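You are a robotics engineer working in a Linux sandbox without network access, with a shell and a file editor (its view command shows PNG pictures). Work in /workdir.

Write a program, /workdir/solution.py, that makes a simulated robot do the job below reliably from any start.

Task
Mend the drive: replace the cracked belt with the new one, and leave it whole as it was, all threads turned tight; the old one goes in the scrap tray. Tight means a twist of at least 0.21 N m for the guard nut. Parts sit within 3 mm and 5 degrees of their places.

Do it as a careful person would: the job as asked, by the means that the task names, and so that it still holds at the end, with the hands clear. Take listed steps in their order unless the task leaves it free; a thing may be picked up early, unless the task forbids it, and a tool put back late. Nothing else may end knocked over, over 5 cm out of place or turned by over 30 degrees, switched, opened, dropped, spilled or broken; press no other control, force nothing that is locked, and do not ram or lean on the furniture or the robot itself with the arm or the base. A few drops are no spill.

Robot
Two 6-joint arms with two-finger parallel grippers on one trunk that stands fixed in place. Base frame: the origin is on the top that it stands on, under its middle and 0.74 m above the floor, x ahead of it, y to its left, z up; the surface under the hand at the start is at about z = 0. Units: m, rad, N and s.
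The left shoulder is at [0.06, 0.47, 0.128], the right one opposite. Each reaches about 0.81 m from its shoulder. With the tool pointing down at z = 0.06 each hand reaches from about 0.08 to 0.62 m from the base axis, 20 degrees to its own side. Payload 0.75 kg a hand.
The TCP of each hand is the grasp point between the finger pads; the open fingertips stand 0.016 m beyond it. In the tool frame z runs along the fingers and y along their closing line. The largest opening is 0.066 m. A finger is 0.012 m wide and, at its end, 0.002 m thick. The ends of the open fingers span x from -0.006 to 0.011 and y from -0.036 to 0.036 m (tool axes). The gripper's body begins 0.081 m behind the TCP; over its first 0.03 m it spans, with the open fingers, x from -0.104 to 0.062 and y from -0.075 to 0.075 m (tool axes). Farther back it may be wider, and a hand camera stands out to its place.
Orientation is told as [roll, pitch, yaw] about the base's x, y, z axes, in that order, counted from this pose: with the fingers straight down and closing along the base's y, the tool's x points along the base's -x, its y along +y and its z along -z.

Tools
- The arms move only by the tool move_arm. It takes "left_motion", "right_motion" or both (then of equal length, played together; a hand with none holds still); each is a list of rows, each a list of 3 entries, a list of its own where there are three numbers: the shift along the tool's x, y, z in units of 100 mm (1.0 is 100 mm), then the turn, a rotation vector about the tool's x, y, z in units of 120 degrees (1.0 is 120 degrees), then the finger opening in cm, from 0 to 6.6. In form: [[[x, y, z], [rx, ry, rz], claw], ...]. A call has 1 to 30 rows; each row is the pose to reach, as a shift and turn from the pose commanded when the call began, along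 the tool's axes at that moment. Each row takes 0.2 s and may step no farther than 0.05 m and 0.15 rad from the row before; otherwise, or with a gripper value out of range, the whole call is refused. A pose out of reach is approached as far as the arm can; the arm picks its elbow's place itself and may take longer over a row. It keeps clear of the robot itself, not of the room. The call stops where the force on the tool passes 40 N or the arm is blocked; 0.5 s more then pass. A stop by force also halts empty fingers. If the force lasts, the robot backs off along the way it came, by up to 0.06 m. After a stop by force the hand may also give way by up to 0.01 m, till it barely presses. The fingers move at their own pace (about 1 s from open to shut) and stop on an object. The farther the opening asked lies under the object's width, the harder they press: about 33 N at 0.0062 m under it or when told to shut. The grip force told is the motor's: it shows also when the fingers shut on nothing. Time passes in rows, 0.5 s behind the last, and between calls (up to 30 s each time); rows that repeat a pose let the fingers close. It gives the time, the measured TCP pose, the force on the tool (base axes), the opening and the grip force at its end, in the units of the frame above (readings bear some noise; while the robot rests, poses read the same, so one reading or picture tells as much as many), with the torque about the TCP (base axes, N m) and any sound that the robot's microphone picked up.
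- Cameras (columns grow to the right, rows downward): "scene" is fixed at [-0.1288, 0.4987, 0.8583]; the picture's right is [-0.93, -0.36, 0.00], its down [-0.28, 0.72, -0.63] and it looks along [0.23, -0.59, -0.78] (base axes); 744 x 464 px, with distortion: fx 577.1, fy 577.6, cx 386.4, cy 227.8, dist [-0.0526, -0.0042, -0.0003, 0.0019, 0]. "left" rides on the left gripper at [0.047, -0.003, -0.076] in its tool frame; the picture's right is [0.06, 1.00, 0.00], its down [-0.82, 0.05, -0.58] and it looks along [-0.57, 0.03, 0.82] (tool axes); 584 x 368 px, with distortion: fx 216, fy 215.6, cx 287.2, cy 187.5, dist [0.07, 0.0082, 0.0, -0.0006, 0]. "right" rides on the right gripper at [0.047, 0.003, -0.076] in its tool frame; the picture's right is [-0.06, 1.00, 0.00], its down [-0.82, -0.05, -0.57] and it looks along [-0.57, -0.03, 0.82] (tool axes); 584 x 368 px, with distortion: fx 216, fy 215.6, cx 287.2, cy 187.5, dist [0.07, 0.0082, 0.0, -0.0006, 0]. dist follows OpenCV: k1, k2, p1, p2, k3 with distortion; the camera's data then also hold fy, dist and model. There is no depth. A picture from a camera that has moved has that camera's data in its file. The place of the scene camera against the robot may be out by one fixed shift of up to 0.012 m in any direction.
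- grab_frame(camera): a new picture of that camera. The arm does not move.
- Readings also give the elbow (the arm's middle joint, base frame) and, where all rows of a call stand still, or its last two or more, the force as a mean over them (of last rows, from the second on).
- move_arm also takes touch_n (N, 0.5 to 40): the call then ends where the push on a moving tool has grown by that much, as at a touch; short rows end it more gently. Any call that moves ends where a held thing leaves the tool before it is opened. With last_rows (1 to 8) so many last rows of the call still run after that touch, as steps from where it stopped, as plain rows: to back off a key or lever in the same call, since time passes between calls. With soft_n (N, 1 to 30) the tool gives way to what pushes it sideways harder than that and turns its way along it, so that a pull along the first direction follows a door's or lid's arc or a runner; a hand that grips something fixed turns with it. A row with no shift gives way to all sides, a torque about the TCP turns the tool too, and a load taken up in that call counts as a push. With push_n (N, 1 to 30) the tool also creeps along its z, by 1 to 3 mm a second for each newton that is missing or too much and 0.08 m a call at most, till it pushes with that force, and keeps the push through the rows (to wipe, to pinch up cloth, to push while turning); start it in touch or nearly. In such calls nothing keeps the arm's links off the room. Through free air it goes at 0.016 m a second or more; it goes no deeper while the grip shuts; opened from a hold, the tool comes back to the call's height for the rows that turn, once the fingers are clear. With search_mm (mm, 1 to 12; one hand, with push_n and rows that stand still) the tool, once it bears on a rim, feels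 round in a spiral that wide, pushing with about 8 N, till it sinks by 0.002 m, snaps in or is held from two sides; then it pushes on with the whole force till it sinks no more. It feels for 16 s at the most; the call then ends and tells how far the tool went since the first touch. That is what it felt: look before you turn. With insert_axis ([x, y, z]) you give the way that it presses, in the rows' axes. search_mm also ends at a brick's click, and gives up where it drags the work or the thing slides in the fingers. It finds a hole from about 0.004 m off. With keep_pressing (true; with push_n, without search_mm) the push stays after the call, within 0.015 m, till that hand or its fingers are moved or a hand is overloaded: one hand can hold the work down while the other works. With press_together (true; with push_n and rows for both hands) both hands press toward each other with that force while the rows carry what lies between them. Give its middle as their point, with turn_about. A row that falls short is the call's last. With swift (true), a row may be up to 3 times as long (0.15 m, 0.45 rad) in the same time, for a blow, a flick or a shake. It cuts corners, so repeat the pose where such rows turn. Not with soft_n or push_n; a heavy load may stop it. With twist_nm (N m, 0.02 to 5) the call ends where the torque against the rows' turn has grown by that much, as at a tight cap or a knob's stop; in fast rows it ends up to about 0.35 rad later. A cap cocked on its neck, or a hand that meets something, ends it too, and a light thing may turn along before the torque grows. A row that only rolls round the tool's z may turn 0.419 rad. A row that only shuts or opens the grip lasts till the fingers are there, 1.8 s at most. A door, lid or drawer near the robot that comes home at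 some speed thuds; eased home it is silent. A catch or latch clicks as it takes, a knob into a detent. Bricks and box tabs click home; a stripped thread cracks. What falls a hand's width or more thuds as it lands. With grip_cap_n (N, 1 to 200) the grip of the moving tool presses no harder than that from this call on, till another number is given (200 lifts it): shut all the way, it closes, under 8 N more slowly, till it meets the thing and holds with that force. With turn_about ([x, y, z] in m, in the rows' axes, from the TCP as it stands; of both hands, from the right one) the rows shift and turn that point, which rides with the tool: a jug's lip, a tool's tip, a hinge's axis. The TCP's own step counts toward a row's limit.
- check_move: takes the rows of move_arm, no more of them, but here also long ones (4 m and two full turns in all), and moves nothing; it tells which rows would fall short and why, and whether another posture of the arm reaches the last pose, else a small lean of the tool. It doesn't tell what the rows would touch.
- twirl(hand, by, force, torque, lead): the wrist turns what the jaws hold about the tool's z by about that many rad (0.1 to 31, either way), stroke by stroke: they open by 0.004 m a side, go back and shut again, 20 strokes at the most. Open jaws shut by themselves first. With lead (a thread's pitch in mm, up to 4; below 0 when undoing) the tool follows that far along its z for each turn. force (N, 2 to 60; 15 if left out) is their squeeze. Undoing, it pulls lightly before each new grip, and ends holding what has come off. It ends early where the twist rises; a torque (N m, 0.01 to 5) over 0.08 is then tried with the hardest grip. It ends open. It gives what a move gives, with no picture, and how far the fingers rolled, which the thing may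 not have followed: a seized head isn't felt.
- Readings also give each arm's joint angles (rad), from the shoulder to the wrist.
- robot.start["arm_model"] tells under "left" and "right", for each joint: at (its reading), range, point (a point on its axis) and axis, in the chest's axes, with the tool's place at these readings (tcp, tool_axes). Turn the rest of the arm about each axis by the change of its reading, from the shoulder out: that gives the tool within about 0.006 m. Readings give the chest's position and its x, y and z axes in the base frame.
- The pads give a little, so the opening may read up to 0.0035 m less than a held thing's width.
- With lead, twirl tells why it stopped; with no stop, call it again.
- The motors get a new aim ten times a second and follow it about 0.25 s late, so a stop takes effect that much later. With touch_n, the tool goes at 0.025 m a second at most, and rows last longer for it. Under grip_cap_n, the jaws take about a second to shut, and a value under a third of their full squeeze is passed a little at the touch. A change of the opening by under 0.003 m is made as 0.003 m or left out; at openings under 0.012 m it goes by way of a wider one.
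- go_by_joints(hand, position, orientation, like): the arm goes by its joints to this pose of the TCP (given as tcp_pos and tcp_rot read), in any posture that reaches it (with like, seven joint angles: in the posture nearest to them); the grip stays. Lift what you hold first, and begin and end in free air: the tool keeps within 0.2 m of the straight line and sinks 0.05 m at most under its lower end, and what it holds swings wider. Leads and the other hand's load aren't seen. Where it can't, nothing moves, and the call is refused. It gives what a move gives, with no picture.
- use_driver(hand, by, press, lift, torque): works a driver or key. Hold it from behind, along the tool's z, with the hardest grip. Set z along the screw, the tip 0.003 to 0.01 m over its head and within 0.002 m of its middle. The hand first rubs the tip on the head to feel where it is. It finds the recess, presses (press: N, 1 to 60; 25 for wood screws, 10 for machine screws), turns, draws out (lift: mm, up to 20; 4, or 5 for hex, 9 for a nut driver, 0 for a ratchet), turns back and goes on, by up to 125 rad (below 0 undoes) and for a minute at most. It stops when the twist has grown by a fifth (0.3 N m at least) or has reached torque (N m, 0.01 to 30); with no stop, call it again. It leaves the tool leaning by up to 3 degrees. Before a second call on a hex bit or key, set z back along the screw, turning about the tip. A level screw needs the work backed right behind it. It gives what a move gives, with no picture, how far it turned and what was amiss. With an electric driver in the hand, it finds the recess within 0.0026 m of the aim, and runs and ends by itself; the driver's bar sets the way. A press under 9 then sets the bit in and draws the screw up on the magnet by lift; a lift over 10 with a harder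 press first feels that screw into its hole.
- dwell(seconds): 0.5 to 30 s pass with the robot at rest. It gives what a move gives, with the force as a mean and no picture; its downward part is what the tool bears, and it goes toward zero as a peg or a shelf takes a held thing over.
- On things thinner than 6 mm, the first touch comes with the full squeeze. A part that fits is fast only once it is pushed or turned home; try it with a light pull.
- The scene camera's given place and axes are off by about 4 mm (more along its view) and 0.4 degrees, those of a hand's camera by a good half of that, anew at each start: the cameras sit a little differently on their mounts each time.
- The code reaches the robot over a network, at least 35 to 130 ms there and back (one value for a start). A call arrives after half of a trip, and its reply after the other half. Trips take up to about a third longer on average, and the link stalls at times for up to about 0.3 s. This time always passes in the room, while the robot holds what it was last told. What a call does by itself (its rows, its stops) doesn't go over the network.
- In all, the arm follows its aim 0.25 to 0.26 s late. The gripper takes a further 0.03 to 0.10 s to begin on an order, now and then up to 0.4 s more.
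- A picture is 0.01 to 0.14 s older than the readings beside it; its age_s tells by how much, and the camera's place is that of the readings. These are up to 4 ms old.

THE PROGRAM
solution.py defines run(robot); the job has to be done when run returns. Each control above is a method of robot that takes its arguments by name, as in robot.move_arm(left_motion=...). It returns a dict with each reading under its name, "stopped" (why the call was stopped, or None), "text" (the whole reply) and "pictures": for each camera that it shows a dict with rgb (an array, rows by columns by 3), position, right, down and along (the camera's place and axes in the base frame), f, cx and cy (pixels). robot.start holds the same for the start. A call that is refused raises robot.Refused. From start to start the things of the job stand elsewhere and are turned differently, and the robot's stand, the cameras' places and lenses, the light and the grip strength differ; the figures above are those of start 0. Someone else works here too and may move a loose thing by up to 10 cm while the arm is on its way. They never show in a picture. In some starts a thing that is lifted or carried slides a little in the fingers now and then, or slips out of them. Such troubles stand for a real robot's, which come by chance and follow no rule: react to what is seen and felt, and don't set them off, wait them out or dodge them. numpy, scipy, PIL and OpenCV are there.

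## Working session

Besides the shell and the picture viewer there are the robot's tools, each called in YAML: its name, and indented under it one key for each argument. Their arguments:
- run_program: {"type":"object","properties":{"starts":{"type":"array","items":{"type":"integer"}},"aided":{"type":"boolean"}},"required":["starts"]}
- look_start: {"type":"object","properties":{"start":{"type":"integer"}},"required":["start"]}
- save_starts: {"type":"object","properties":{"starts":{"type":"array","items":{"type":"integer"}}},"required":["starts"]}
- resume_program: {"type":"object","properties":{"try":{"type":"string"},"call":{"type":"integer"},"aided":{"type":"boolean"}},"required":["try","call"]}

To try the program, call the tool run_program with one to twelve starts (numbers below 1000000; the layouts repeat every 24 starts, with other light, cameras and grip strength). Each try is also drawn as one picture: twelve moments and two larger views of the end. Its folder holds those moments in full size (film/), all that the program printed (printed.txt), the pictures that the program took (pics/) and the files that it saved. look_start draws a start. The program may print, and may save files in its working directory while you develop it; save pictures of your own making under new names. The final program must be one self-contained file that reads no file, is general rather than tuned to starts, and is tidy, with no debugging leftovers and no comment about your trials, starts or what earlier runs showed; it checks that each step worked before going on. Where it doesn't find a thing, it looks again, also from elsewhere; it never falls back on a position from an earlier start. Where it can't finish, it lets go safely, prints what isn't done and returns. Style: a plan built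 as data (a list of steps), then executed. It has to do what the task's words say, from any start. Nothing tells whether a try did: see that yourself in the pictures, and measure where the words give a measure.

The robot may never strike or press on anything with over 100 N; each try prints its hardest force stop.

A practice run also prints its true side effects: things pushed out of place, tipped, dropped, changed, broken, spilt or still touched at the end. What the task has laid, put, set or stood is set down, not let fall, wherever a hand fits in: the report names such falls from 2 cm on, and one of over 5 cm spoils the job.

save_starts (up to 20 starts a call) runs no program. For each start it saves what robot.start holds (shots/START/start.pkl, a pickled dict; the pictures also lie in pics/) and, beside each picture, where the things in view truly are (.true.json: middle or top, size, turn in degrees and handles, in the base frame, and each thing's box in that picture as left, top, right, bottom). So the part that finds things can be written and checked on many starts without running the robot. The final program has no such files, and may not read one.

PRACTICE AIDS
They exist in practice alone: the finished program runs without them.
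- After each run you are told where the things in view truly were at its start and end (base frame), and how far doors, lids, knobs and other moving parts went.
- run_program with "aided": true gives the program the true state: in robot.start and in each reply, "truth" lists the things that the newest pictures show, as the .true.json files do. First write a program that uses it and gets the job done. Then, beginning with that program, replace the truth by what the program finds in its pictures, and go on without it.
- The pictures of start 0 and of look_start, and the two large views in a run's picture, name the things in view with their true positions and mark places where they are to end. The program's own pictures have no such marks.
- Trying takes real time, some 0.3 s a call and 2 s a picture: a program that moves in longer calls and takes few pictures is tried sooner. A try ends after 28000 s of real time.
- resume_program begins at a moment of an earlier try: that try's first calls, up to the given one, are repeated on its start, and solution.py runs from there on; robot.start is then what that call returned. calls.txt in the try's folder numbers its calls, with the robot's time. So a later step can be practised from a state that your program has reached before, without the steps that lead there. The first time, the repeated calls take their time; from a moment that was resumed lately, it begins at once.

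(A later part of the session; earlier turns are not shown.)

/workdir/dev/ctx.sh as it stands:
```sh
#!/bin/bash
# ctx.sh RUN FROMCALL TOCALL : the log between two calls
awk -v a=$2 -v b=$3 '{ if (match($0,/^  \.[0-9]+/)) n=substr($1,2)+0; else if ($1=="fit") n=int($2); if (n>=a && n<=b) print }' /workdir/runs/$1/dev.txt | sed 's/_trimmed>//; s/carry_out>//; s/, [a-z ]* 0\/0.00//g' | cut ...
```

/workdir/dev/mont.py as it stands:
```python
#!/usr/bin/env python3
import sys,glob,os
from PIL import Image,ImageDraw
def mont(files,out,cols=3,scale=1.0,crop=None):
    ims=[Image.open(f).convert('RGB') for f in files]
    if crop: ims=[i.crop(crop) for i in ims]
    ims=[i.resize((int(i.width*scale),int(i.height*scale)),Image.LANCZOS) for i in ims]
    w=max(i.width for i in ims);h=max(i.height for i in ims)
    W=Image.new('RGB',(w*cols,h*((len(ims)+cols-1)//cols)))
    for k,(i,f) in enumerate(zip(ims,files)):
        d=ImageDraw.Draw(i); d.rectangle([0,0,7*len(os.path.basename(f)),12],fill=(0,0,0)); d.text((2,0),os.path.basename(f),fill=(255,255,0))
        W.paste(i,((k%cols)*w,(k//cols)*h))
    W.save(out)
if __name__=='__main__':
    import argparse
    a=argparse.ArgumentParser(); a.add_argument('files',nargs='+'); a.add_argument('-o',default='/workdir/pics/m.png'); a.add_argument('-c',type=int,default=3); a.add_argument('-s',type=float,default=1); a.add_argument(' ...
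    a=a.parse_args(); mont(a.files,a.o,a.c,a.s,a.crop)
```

```bash
cd /workdir && dev/ctx.sh 021_start1 128 160; echo ......; dev/ctx.sh 021_start1 326 336; echo .....; dev/ctx.sh 021_start1 460 479
```

```text
  .128 330s take>reach_for l rows 6 [122.4 106.5 125.9] F [0.5, -0.1, 2.6] Tz 0.01 gap 35.7 
    trim True [-0.5  0.4 -1.3  0.4  0.1 -0.2] -> [-0.5  0.4 -1.3  0.4  0.1 -0.2]
    fit 129.1 l guard 698/0.92 
    look True arm [-0.4 -0.1 -0.7 -0.1  0.  -0.2] guard err[10.4  5.1  0.1] 0.6 tilt 0/0.1 off[-0.3  0.4  0.1 -0.   0.   0.1]
  .130 332s close_on>set_claw l rows 1 [122.7 106.3 125.6] F [0.3, -0.5, 8.1] Tz 0.01 gap 13.6 
  .131 334s take>lift l rows 8 [123.1 106.8 142.9] F [-0.1, 0.0, -6.3] Tz 0.01 gap 13.6 
  .132 335s take>lift l rows 3 [123.1 106.9 158.6] F [1.6, -1.1, -5.9] Tz -0.03 gap 13.6 
    fit 133.1 l guard 501/0.89 
    look True arm [0. 0. 0. 0. 0. 0.] guard err[10.5  5.1  0.1] 0.6 tilt 1/1.1 off[ 1.1  0.2 33.1 -0.1 -1.1  0.1]
== 03t taken (call 133)
  .134 341s set_down>travel l rows 12 [  8.4 212.7 117.8] F [-0.1, 0.2, 1.7] Tz 0.02 gap 0.0 !! heard: thud | stopped in row 10 (left hand): the held thing left the tool; the 
!! TROUBLE take off the guard the guard has left the fingers
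  .135 342s recover>set_claw l rows 1 [  8.4 212.7 117.6] F [-0.7, -0.7, -0.4] Tz 0.01 gap 40.0 
== 03 take off the guard (call 135, 342 s)
  .136 346s sweep>travel l rows 9 [ 18.3 257.6 298. ] F [-1.0, -3.9, 1.3] Tz 0.01 gap 40.0 
    fit 137.1 l guard 479/0.94, drive 131/0.95 
    look True arm [-0.1  0.1  0.8  0.  -0.1  0.1] guard err[9.6 4.  0. ] 0.5 tilt 0/0.0
  .138 351s reach_for>travel l rows 10 [  9.3 214.6  72.6] F [1.2, -0.6, 2.2] Tz -0.01 gap 36.0 
    fit 139.1 l guard 662/0.76, drive 246/0.95 
    look True arm [-0.5  0.3 -0.6 -0.2  0.5 -0.3] guard err[9.2 4.  0. ] 0.5 tilt 0/0.0
  .140 353s take>reach_for l rows 3 [  9.7 217.1  57.7] F [0.8, -0.4, 2.2] Tz 0.05 gap 36.0 
  .141 355s take>reach_for l rows 6 [ 11.5 217.1  36.8] F [0.3, 0.1, 2.0] Tz 0.01 gap 36.0 
    trim True [ 0.9  0.8 -0.1 -0.2 -0.1  0.1] -> [ 0.9  0.8 -0.1 -0.2 -0.1  0.1]
    fit 142.1 l guard 710/0.91, drive 186/0.92 
    look True arm [-0.4 -0.2 -0.7  0.1  0.  -0.1] guard err[9.1 4.3 0. ] 0.4 tilt 0/0.0
  .143 357s close_on>set_claw l rows 1 [ 11.8 217.7  35.8] F [-1.0, 1.4, 8.9] Tz -0.03 gap 13.6 
  .144 359s take>lift l rows 8 [ 11.9 217.5  56.5] F [-0.7, -0.8, -6.9] Tz 0.04 gap 13.6 
  .145 360s take>lift l rows 3 [ 11.1 217.7  73.8] F [0.6, -0.9, -6.8] Tz 0.0 gap 13.6 
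    fit 146.1 l guard 492/0.84, drive 166/0.97 
    look True arm [ 0.4 -0.1  0.3  0.1 -0.1 -0. ] guard err[9.2 0.2 0.3] 0.5 tilt 1/1.9
  .147 365s set_down>travel l rows 2 [  7.2 217.6  68.3] F [-0.3, -4.7, -3.8] Tz 0.04 gap 13.6 
    fit 148.1 l guard 491/0.81, drive 181/0.92 
    look True arm [ 0.4  0.2  0.3  0.2 -0.3 -0.1] guard err[ 9.7 -0.1  0.4] 0.5 tilt 1/0.2
  .149 367s park>set_down l rows 6 [  7.1 216.5  42.4] F [-0.7, -0.3, -0.3] Tz -0.01 gap 13.6 
  .150 368s set_down>sink l rows 3 [  7.8 216.4  39. ] F [-0.5, 0.0, -0.5] Tz 0.02 gap 13.6 
  .151 369s set_down>sink l rows 3 [  8.3 215.5  35.8] F [0.0, -0.3, 2.1] Tz -0.02 gap 13.6 
  .152 370s set_down>sink l rows 3 [  8.4 215.5  35.7] F [-0.1, 3.4, 20.6] Tz -0.05 gap 13.6 
  .153 372s let_go>relax l rows 2 [  8.3 215.4  35.7] F [-2.4, -0.1, 12.4] Tz 0.02 gap 13.6 
  .154 374s open_and_rise>set_claw l rows 1 [  8.3 215.4  35.8] F [0.6, 1.1, -0.6] Tz -0.03 gap 35.7 
  .155 376s let_go>open_and_rise l rows 7 [  8.1 215.5  69. ] F [-0.3, -0.5, -3.7] Tz -0.04 gap 35.7 
    fit 156.1 l guard 659/0.79, drive 240/0.94 
    look True arm [-0.2 -0.8 -0.1 -0.4  0.6  0.1] guard err[8.7 2.4 0. ] 0.3 tilt 0/0.0
   cpu 9.9
== 04 look at the pulleys (call 156, 376 s)
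  .157 380s inspect_pulleys>travel l rows 8 [107.2 197.4 179.2] F [-1.7, 4.4, -2.4] Tz 0.05 gap 35.7 
    fit 158.1 l large flange 151/0.08, small flange 153/0.20, drive 136/0.99, cracked belt 162/0.20 BAD
    look False arm [0. 0. 0. 0. 0. 0.] large flange err[12.  12.2 -0. ] 0.0 tilt 0/0.0 off[0. 0. 0. 0. 0. 0.]|small flange err[10.6 12.2 -0. ] 0.0 tilt 0/0.0 off[0. 0. 0. 0. 0
    fit 158.2 l large flange 186/0.99, small flange 110/0.99, drive 137/0.99, cracked belt 161/0.80 
    look True arm [ 0.5  0.  -0.8 -0.1 -0.1 -0. ] large flange err[10.7  4.1  0. ] 0.0 tilt 0/0.0 off[ 0.1  0.   0.   0.  -0.  -0. ]|small flange err[12.   4.1  0. ] 0.0 tilt 
   cpu 2.9
== 05 take off the large flange (call 158, 380 s)
  .159 385s reach_for>travel l rows 5 [123.5 159.1 130.1] F [-0.7, -0.6, 2.4] Tz -0.01 gap 39.7 
    fit 160.1 l large flange 281/1.00, drive 9/0.85, small flange 122/0.96, cracked belt 82/1.00 
    look True arm [-0.3 -0.2  0.2  0.   0.1  0. ] large flange err[10.7  4.2  0. ] 0.0 tilt 0/0.0 off[0. 0. 0. 0. 0. 0.]
......
  .326 648s reach_for>travel r rows 25 [ 292.4 -485.2  297.2] F [3.8, 0.4, 1.7] Tz -0.01 gap 20.0 
  .327 652s reach_for>travel l rows 12 [399.2 533.7  54.1] F [1.2, 0.3, 2.8] Tz 0.01 gap 40.0 
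    fit 328.1 l large flange 280/0.00 BAD
    look False arm [ 0.  -0.  -0.1 -0.   0.   0. ] large flange err[ -7.2 -60.5   0. ] 0.0 tilt 0/0.0
    fit 329.1 l rough large flange 280/0.00 BAD
    look False arm [ 0. -0. -0. -0.  0.  0.] large flange err[ -8.2 -63.5   0. ] 0.0 tilt 0/0.0
!! TROUBLE press on the large flange the large flange is not where it was
== 09 press on the large flange (call 330, 652 s)
  .331 658s sweep>travel l rows 14 [386.  402.3 296.7] F [5.9, -1.2, 3.5] Tz -0.02 gap 40.0 
    fit 332.1 l large flange 66/1.00 
    look True arm [ 0.1 -0.1  0.1  0.2 -0.1 -0. ] large flange err[6.4 5.9 0. ] 0.0 tilt 0/0.0
  .333 664s reach_for>travel l rows 15 [415.9 600.8  57.9] F [0.1, -0.1, 2.4] Tz 0.02 gap 40.0 
    fit 334.1 l large flange 277/1.00 
    look True arm [-0.  -0.2  0.2 -0.   0.1  0. ] large flange err[6.3 7.7 0. ] 0.0 tilt 0/0.0
  .335 665s take>reach_for l rows 3 [416.4 604.3  43.1] F [0.8, 0.2, 2.7] Tz -0.01 gap 40.0 
  .336 667s take>reach_for l rows 6 [416.8 604.   22.3] F [1.2, 1.5, 1.2] Tz -0.01 gap 40.0 
    trim True [ 0.  -0.3 -0.6 -0.2 -0.2 -0.1] -> [ 0.  -0.3 -0.6 -0.2 -0.2 -0.1]
.....
  .460 838s reach_for>travel l rows 25 [277.3 475.   52.1] F [0.5, 0.0, 2.3] Tz -0.05 gap 44.7 
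    fit 461.1 l first nut 173/1.00 
    look True arm [ 0.3  0.1 -0.9  0.  -0.1  0. ] first nut err[8.2 6.6 0. ] 0.0 tilt 0/0.0
  .462 839s take>reach_for l rows 3 [279.2 474.   39.9] F [0.1, 0.6, 2.1] Tz 0.02 gap 44.7 
  .463 841s take>reach_for l rows 6 [279.3 474.7  20. ] F [0.4, -0.2, 2.2] Tz 0.02 gap 44.7 
  .464 842s trim l rows 2 [278.8 476.6  19.4] F [0.0, -1.1, 2.5] Tz 0.03 gap 44.7 
  .465 843s trim l rows 2 [278.8 476.8  19.3] F [-1.8, -0.7, 0.7] Tz 0.02 gap 44.7 
  .466 844s trim l rows 2 [279.  477.1  19.3] F [-4.2, -0.1, -0.4] Tz 0.04 gap 44.7 
  .467 845s trim l rows 2 [281.1 477.6  20.1] F [-4.0, 0.3, 0.2] Tz 0.03 gap 44.7 
    trim True [-1.2 -2.1 -0.6 -0.7  0.  -0.1] -> [ 0.6  0.7 -0.5  0.1  0.2  0.1]
    fit 468.1 l first nut 187/0.63 BAD
    look False arm [ 0.  -0.   0.3 -0.  -0.  -0. ] first nut err[8.2 6.6 0. ] 0.0 tilt 0/0.0
    fit 469.1 l rough first nut 186/0.63 BAD
    look False arm [ 0. -0.  0. -0. -0. -0.] first nut err[8.2 6.6 0. ] 0.0 tilt 0/0.0
    fit 470.1 l first nut 186/0.64 BAD
    look False arm [0. 0. 0. 0. 0. 0.] first nut err[8. 8. 0.] 0.0 tilt 0/0.0
!! TROUBLE screw the first nut tight the first nut is not where it was
== 12 screw the first nut tight (call 470, 845 s)
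  .471 851s sweep>travel l rows 12 [265.2 425.6 296. ] F [3.7, 0.2, 2.3] Tz 0.03 gap 44.7 
    fit 472.1 l first nut 69/1.00 
    look True arm [-0.   0.   0.1  0.   0.   0. ] first nut err[8.8 6.1 0. ] 0.0 tilt 0/0.0
  .473 855s reach_for>travel l rows 11 [281.4 475.4  54.1] F [0.3, -1.6, 1.9] Tz 0.01 gap 44.7 
    fit 474.1 l first nut 174/0.97 
    look True arm [ 0.  -0.  -0.9  0.  -0.   0. ] first nut err[8.4 6.3 0. ] 0.0 tilt 0/0.0
  .475 857s take>reach_for l rows 3 [281.3 476.8  41.5] F [0.8, 0.0, 2.2] Tz 0.02 gap 44.7 
  .476 859s take>reach_for l rows 6 [280.8 476.2  22.1] F [0.4, 0.5, 2.2] Tz -0.05 gap 44.7 
    trim True [ 0.1 -0.4  1.4 -0.2 -0.  -0. ] -> [ 0.1 -0.4  1.4 -0.2 -0.  -0. ]
    fit 477.1 l first nut 186/0.67 BAD
    look False arm [-0.   0.   0.3 -0.   0.  -0. ] first nut err[8.4 6.3 0. ] 0.0 tilt 0/0.0
    fit 478.1 l rough first nut 186/0.67 BAD
    look False arm [-0.  0.  0. -0.  0. -0.] first nut err[8.4 6.3 0. ] 0.0 tilt 0/0.0
    fit 479.1 l first nut 186/0.66 BAD
    look False arm [0. 0. 0. 0. 0. 0.] first nut err[8. 4. 0.] 0.0 tilt 0/0.0
!! TROUBLE screw the first nut tight the first nut is not where it was
== 12 screw the first nut tight (call 479, 859 s)
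```

```bash
cd /workdir && dev/ctx.sh 021_start15 417 428; dev/ctx.sh 021_start11 470 490; python3 dev/mont.py $(ls runs/021_start1/fit04[67]*.jpg | head -2) $(ls runs/021_start15/fit042*.jpg | head -1) $(ls runs/021_start11/fit047*.jpg | head -1) -c 2 -s 0.7
```

```text
  .417 796s screw_on>open_and_rise l rows 7 [126.4  -9.5 152.1] F [0.6, 0.7, -2.9] Tz 0.0 gap 44.5 
    fit 418.1 l first nut 176/1.00, guard 309/1.00 
    look True arm [-0.6  0.3  0.   0.1  0.2  0.2] first nut err[-0.5  1.2 -0.5] 0.0 tilt 0/0.5 off[ 0.3  0.2 -0.5 -0.4  0.1  0. ]
   cpu 9.0
== 13 screw the second nut tight (call 418, 796 s)
  .419 802s reach_for>travel l rows 15 [274.1 252.5 213.6] F [2.9, -4.7, 2.7] Tz -0.02 gap 44.5 
  .420 806s reach_for>travel l rows 14 [283.5 461.2  52.5] F [1.1, -0.8, 2.9] Tz 0.02 gap 44.5 
    fit 421.1 l second nut 172/1.00 
    look True arm [ 0.4  0.2 -0.8  0.2  0.2 -0.4] second nut err[4.8 0.9 0. ] 0.0 tilt 0/0.0
  .422 807s take>reach_for l rows 3 [283.6 459.5  39.8] F [1.3, 0.2, 3.1] Tz 0.03 gap 44.5 
  .423 809s take>reach_for l rows 6 [283.5 460.4  19.7] F [0.5, -0.9, 3.2] Tz 0.02 gap 44.5 
    trim True [-0.1 -1.2 -0.4 -0.2  0.1 -0.1] -> [-0.1 -1.2 -0.4 -0.2  0.1 -0.1]
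    fit 424.1 l second nut 186/0.62 BAD
    look False arm [-0.  -0.   0.2 -0.   0.  -0. ] second nut err[4.8 0.9 0. ] 0.0 tilt 0/0.0
    fit 425.1 l rough second nut 186/0.62 BAD
    look False arm [-0. -0.  0. -0.  0. -0.] second nut err[4.8 0.9 0. ] 0.0 tilt 0/0.0
    fit 426.1 l second nut 186/0.63 BAD
    look False arm [0. 0. 0. 0. 0. 0.] second nut err[ 5. -1.  0.] 0.0 tilt 0/0.0
!! TROUBLE screw the second nut tight the second nut is not where it was
== 13 screw the second nut tight (call 426, 809 s)
  .427 814s sweep>travel l rows 12 [275.1 438.2 297.3] F [3.0, 0.1, 0.8] Tz 0.0 gap 44.5 
    fit 428.1 l second nut 43/0.35 BAD
    look False arm [0. 0. 0. 0. 0. 0.] second nut err[ 309. -109.    0.] 0.0 tilt 0/0.0
    fit 428.2 l second nut 68/1.00 
    look True arm [ 0.  -0.   0.1 -0.   0.  -0. ] second nut err[3.4 0.5 0. ] 0.0 tilt 0/0.0
  .470 873s screw_on>open_and_rise l rows 7 [125.7  -6.6 155.8] F [0.5, 1.1, -4.3] Tz -0.01 gap 44.9 
    fit 471.1 l first nut 174/0.86, guard 316/1.00 
    look True arm [ 0.9 -0.   0.2 -0.  -0.4  0.5] first nut err[ 4.8  1.3 -0.6] 0.0 tilt 0/0.3 off[-0.  -0.8 -0.6  0.3  0.1  0. ]
   cpu 10.8
== 13 screw the second nut tight (call 471, 873 s)
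  .472 879s reach_for>travel l rows 15 [233.3 305.6  55.3] F [0.4, -1.4, 1.7] Tz 0.01 gap 44.9 
    fit 473.1 l second nut 169/1.00, drive 88/0.96 
    look True arm [-1.1  0.2 -0.1  0.6  0.3 -0.5] second nut err[3.9 2.7 0. ] 0.0 tilt 0/0.0
  .474 880s take>reach_for l rows 3 [237.1 306.3  41.1] F [0.2, 0.4, 2.8] Tz -0.01 gap 44.9 
  .475 882s take>reach_for l rows 6 [236.9 304.7  20.5] F [0.5, -0.6, 2.9] Tz -0.01 gap 44.9 
  .476 883s trim l rows 2 [238.  306.4  19.6] F [-0.2, -0.1, 2.2] Tz -0.03 gap 44.9 
    trim True [-1.3 -1.4  0.6 -0.3  0.2  0.1] -> [-0.3  0.2 -0.3  0.1 -0.1 -0.4]
    fit 477.1 l second nut 186/0.68 BAD
    look False arm [-0.  -0.2  0.1 -0.1 -0.   0. ] second nut err[3.9 2.7 0. ] 0.0 tilt 0/0.0
    fit 478.1 l rough second nut 186/0.64 BAD
    look False arm [-0. -0.  0. -0. -0.  0.] second nut err[3.9 2.7 0. ] 0.0 tilt 0/0.0
    fit 479.1 l second nut 186/0.65 BAD
    look False arm [0. 0. 0. 0. 0. 0.] second nut err[4. 0. 0.] 0.0 tilt 0/0.0
!! TROUBLE screw the second nut tight the second nut is not where it was
== 13 screw the second nut tight (call 479, 883 s)
  .480 890s sweep>travel l rows 14 [226.  332.5 297.8] F [4.2, -3.5, 3.4] Tz -0.01 gap 44.9 
    fit 481.1 l second nut 43/1.00, drive 114/0.99, guard 505/0.95 
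    look False arm [0. 0. 0. 0. 0. 0.] second nut err[ 304. -148.    0.] 0.0 tilt 0/0.0
    fit 481.2 l second nut 65/1.00, drive 114/0.99, guard 505/0.95 
    look True arm [-1.3  0.5  0.3  0.1  0.3  0.1] second nut err[3.1 2.7 0. ] 0.0 tilt 0/0.0
  .482 896s reach_for>travel l rows 13 [237.9 304.7  54.4] F [1.0, -1.1, 2.3] Tz 0.0 gap 44.9 
    fit 483.1 l second nut 171/1.00, drive 17/0.78 
    look True arm [-0.  -0.7 -0.3 -0.1 -0.1 -0. ] second nut err[3.4 2.5 0. ] 0.0 tilt 0/0.0
  .484 897s take>reach_for l rows 3 [239.1 306.8  40.7] F [-0.5, -0.5, 2.6] Tz 0.02 gap 44.9 
  .485 899s take>reach_for l rows 6 [238.6 306.5  21.1] F [1.2, -1.8, 3.6] Tz -0.01 gap 44.9 
    trim True [ 0.4  0.6  1.3 -0.3 -0.1 -0. ] -> [ 0.4  0.6  1.3 -0.3 -0.1 -0. ]
    fit 486.1 l second nut 185/0.68 BAD
    look False arm [ 0.1 -0.1  0.  -0.1 -0.  -0.1] second nut err[3.4 2.5 0. ] 0.0 tilt 0/0.0
    fit 487.1 l rough second nut 185/0.67 BAD
    look False arm [ 0. -0.  0. -0. -0. -0.] second nut err[3.4 2.5 0. ] 0.0 tilt 0/0.0
    fit 488.1 l second nut 186/0.67 BAD
    look False arm [0. 0. 0. 0. 0. 0.] second nut err[4. 0. 0.] 0.0 tilt 0/0.0
!! TROUBLE screw the second nut tight the second nut is not where it was
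== 13 screw the second nut tight (call 488, 899 s)
  .489 906s sweep>travel l rows 14 [226.3 330.9 297. ] F [4.1, -2.4, 2.6] Tz 0.0 gap 44.9 
    fit 490.1 l second nut 44/1.00, drive 115/1.00, guard 506/0.96 
    look False arm [0. 0. 0. 0. 0. 0.] second nut err[ 304. -148.    0.] 0.0 tilt 0/0.0
    fit 490.2 l second nut 65/1.00, drive 115/1.00, guard 506/0.96 
    look True arm [-0.8  0.4  0.4  0.   0.2  0.2] second nut err[3.3 2.7 0. ] 0.0 tilt 0/0.0
```

View /workdir/pics/m.png

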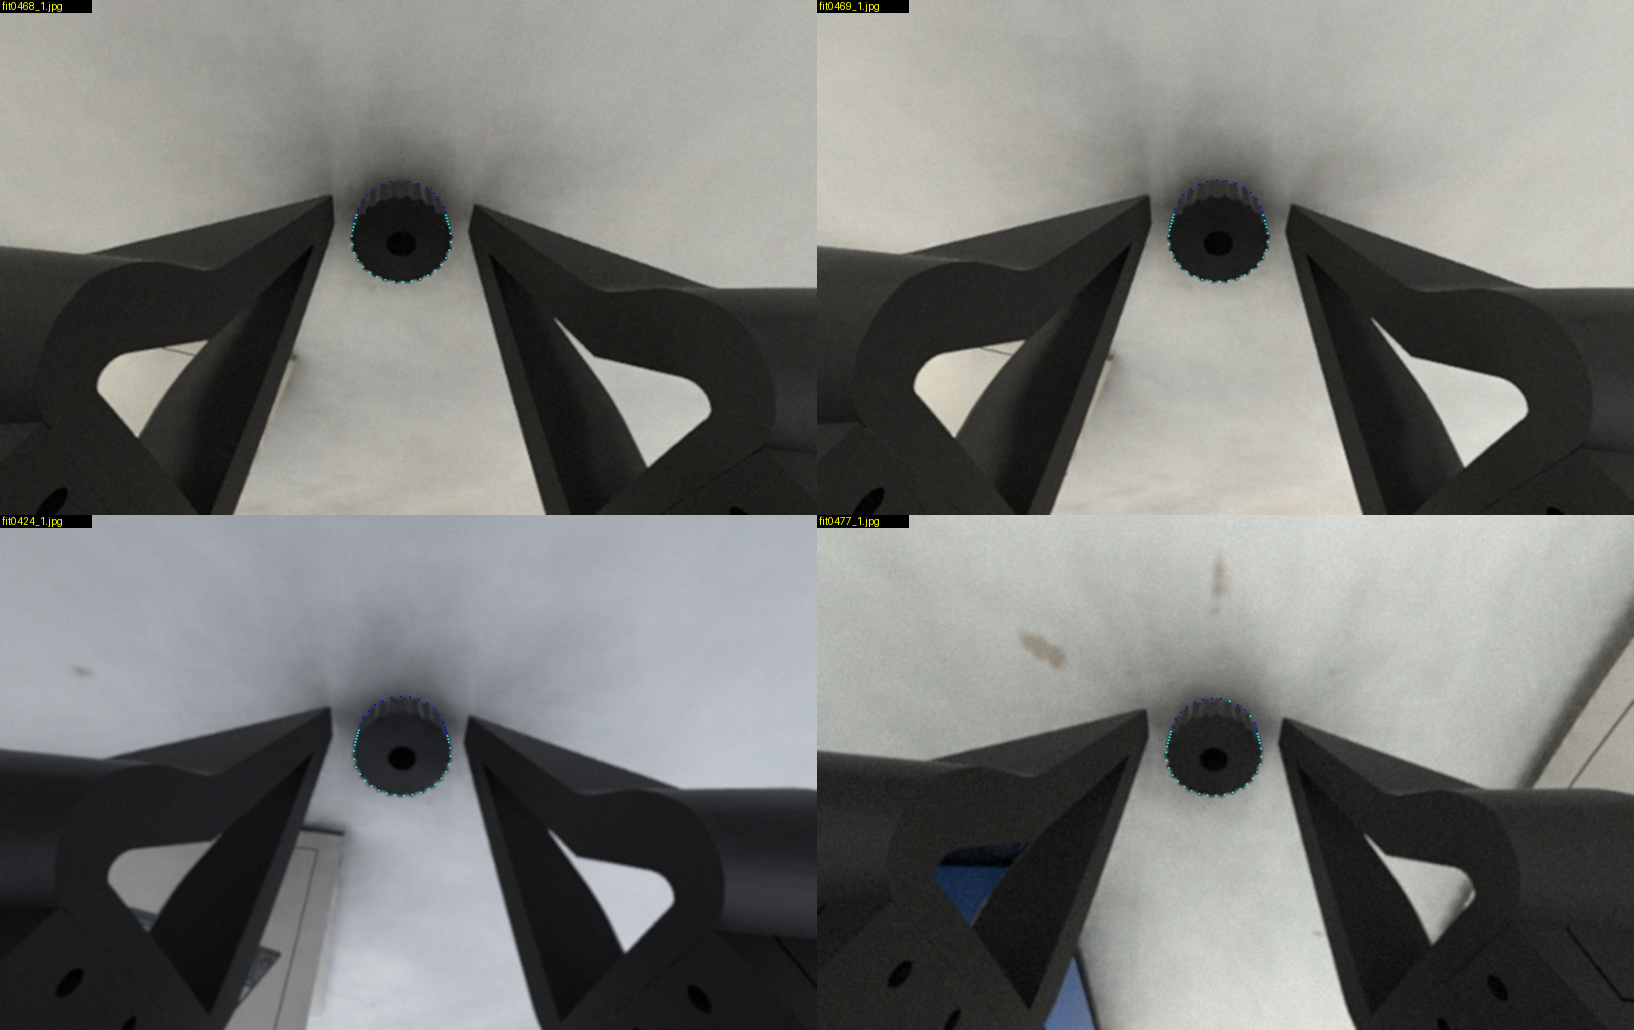

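```bash
cd /workdir && dev/ctx.sh 021_start7 200 226 | grep -v trim; ls runs/021_start7/fit02*; python3 dev/mont.py $(ls runs/021_start7/fit02[0-2]*.jpg | head -4) -c 2 -s 0.7
```

```text
  .200 432s let_go>open_and_rise l rows 7 [ 33.  239.3  62.6] F [0.7, -1.2, -4.9] Tz -0.01 gap 20.1 
    fit 201.1 l cracked belt 397/0.97, drive 8/0.08 
    look True arm [-0.5 -0.5 -1.2  0.4  0.1 -0. ] cracked belt err[-1.1 -2.2 -0.5] -1.3 tilt 0/0.0
   cpu 6.9
== 08 fit the new belt (call 201, 432 s)
  .202 439s reach_for>travel l rows 23 [309.9 473.8 307. ] F [-3.5, 0.1, -4.4] Tz -0.02 gap 20.1 
  .203 446s reach_for>travel r rows 26 [192.1  97.1  41.5] F [-1.7, -6.3, 1.0] Tz 0.01 gap 20.6 
    fit 204.1 r new belt 415/0.81, drive 208/0.80 
    look True arm [-0.2 -0.1 -0.5  0.2 -0.1  0.2] new belt err[ 0.  -1.7 -0.5] -0.6 tilt 0/0.0
  .205 447s take>reach_for r rows 3 [192.   96.3  31. ] F [-0.1, 1.3, 1.8] Tz 0.0 gap 20.6 
  .206 449s take>reach_for r rows 5 [192.2  97.4  15.4] F [-0.9, -1.6, 9.3] Tz -0.04 gap 20.4 
    fit 207.1 r new belt 438/0.66, drive 215/0.82 BAD
    look False arm [ 0.  -0.   0.2 -0.1  0.  -0.1] new belt err[ 0.  -1.7 -0.5] -0.6 tilt 0/0.0
    fit 208.1 r rough new belt 438/0.66, drive 215/0.82 BAD
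    look False arm [ 0. -0.  0. -0.  0. -0.] new belt err[ 0.  -1.7 -0.5] -0.6 tilt 0/0.0
!! TROUBLE fit the new belt the new belt is not where it was
== 08 fit the new belt (call 209, 449 s)
  .210 459s sweep>travel r rows 26 [ 312.6 -474.9  301.3] F [4.5, -0.3, 2.6] Tz 0.03 gap 20.6 
  .211 463s sweep>travel l rows 14 [177.1 142.6 298.4] F [-1.3, 4.7, -2.9] Tz -0.03 gap 20.1 
    fit 212.1 l new belt 267/0.99, drive 91/0.96 
    look True arm [-0.1 -0.2  0.7 -0.4 -0.1  0.1] new belt err[-1.  -0.4 -0.5] -0.1 tilt 0/0.0
  .213 470s reach_for>travel l rows 14 [310.5 473.5 305.9] F [3.6, 0.5, 4.1] Tz 0.02 gap 20.1 
  .214 474s reach_for>travel r rows 14 [ 356.9 -147.8  299.5] F [-4.6, -4.8, -4.7] Tz -0.06 gap 20.6 
  .215 477s reach_for>travel r rows 14 [199.5  95.4  46.1] F [-2.1, -7.4, 0.3] Tz 0.01 gap 20.6 
    fit 216.1 r new belt 415/0.89, drive 261/0.96 
    look True arm [ 0.3 -0.3  0.   0.4  0.  -0. ] new belt err[-0.  -1.3 -0.5] -0.4 tilt 0/0.0
  .217 478s take>reach_for r rows 3 [200.4  94.4  34.1] F [-0.4, 1.3, 2.6] Tz 0.0 gap 20.6 
  .218 480s take>reach_for r rows 6 [200.5  94.1  15.2] F [0.4, -0.6, 7.0] Tz 0.03 gap 20.4 
    fit 222.1 r new belt 439/0.66, drive 226/0.93 BAD
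    look False arm [-0.1  0.1  0.1 -0.2  0.  -0. ] new belt err[-0.  -1.3 -0.5] -0.4 tilt 0/0.0
    fit 223.1 r rough new belt 436/0.66, drive 231/0.95 BAD
    look False arm [-0.  0.  0. -0.  0. -0.] new belt err[-0.  -1.3 -0.5] -0.4 tilt 0/0.0
!! TROUBLE fit the new belt the new belt is not where it was
== 08 fit the new belt (call 224, 483 s)
  .225 491s sweep>travel r rows 14 [ 353.4 -126.4  304.4] F [5.8, 5.8, 4.6] Tz 0.02 gap 20.6 
  .226 494s sweep>travel r rows 14 [ 311.2 -473.1  304.6] F [5.5, -0.1, 2.1] Tz 0.05 gap 20.6 
runs/021_start7/fit0207_1.jpg
runs/021_start7/fit0208_1.jpg
runs/021_start7/fit0222_1.jpg
runs/021_start7/fit0223_1.jpg
runs/021_start7/fit0238_1.jpg
runs/021_start7/fit0239_1.jpg
runs/021_start7/fit0250_1.jpg
runs/021_start7/fit0251_1.jpg
```

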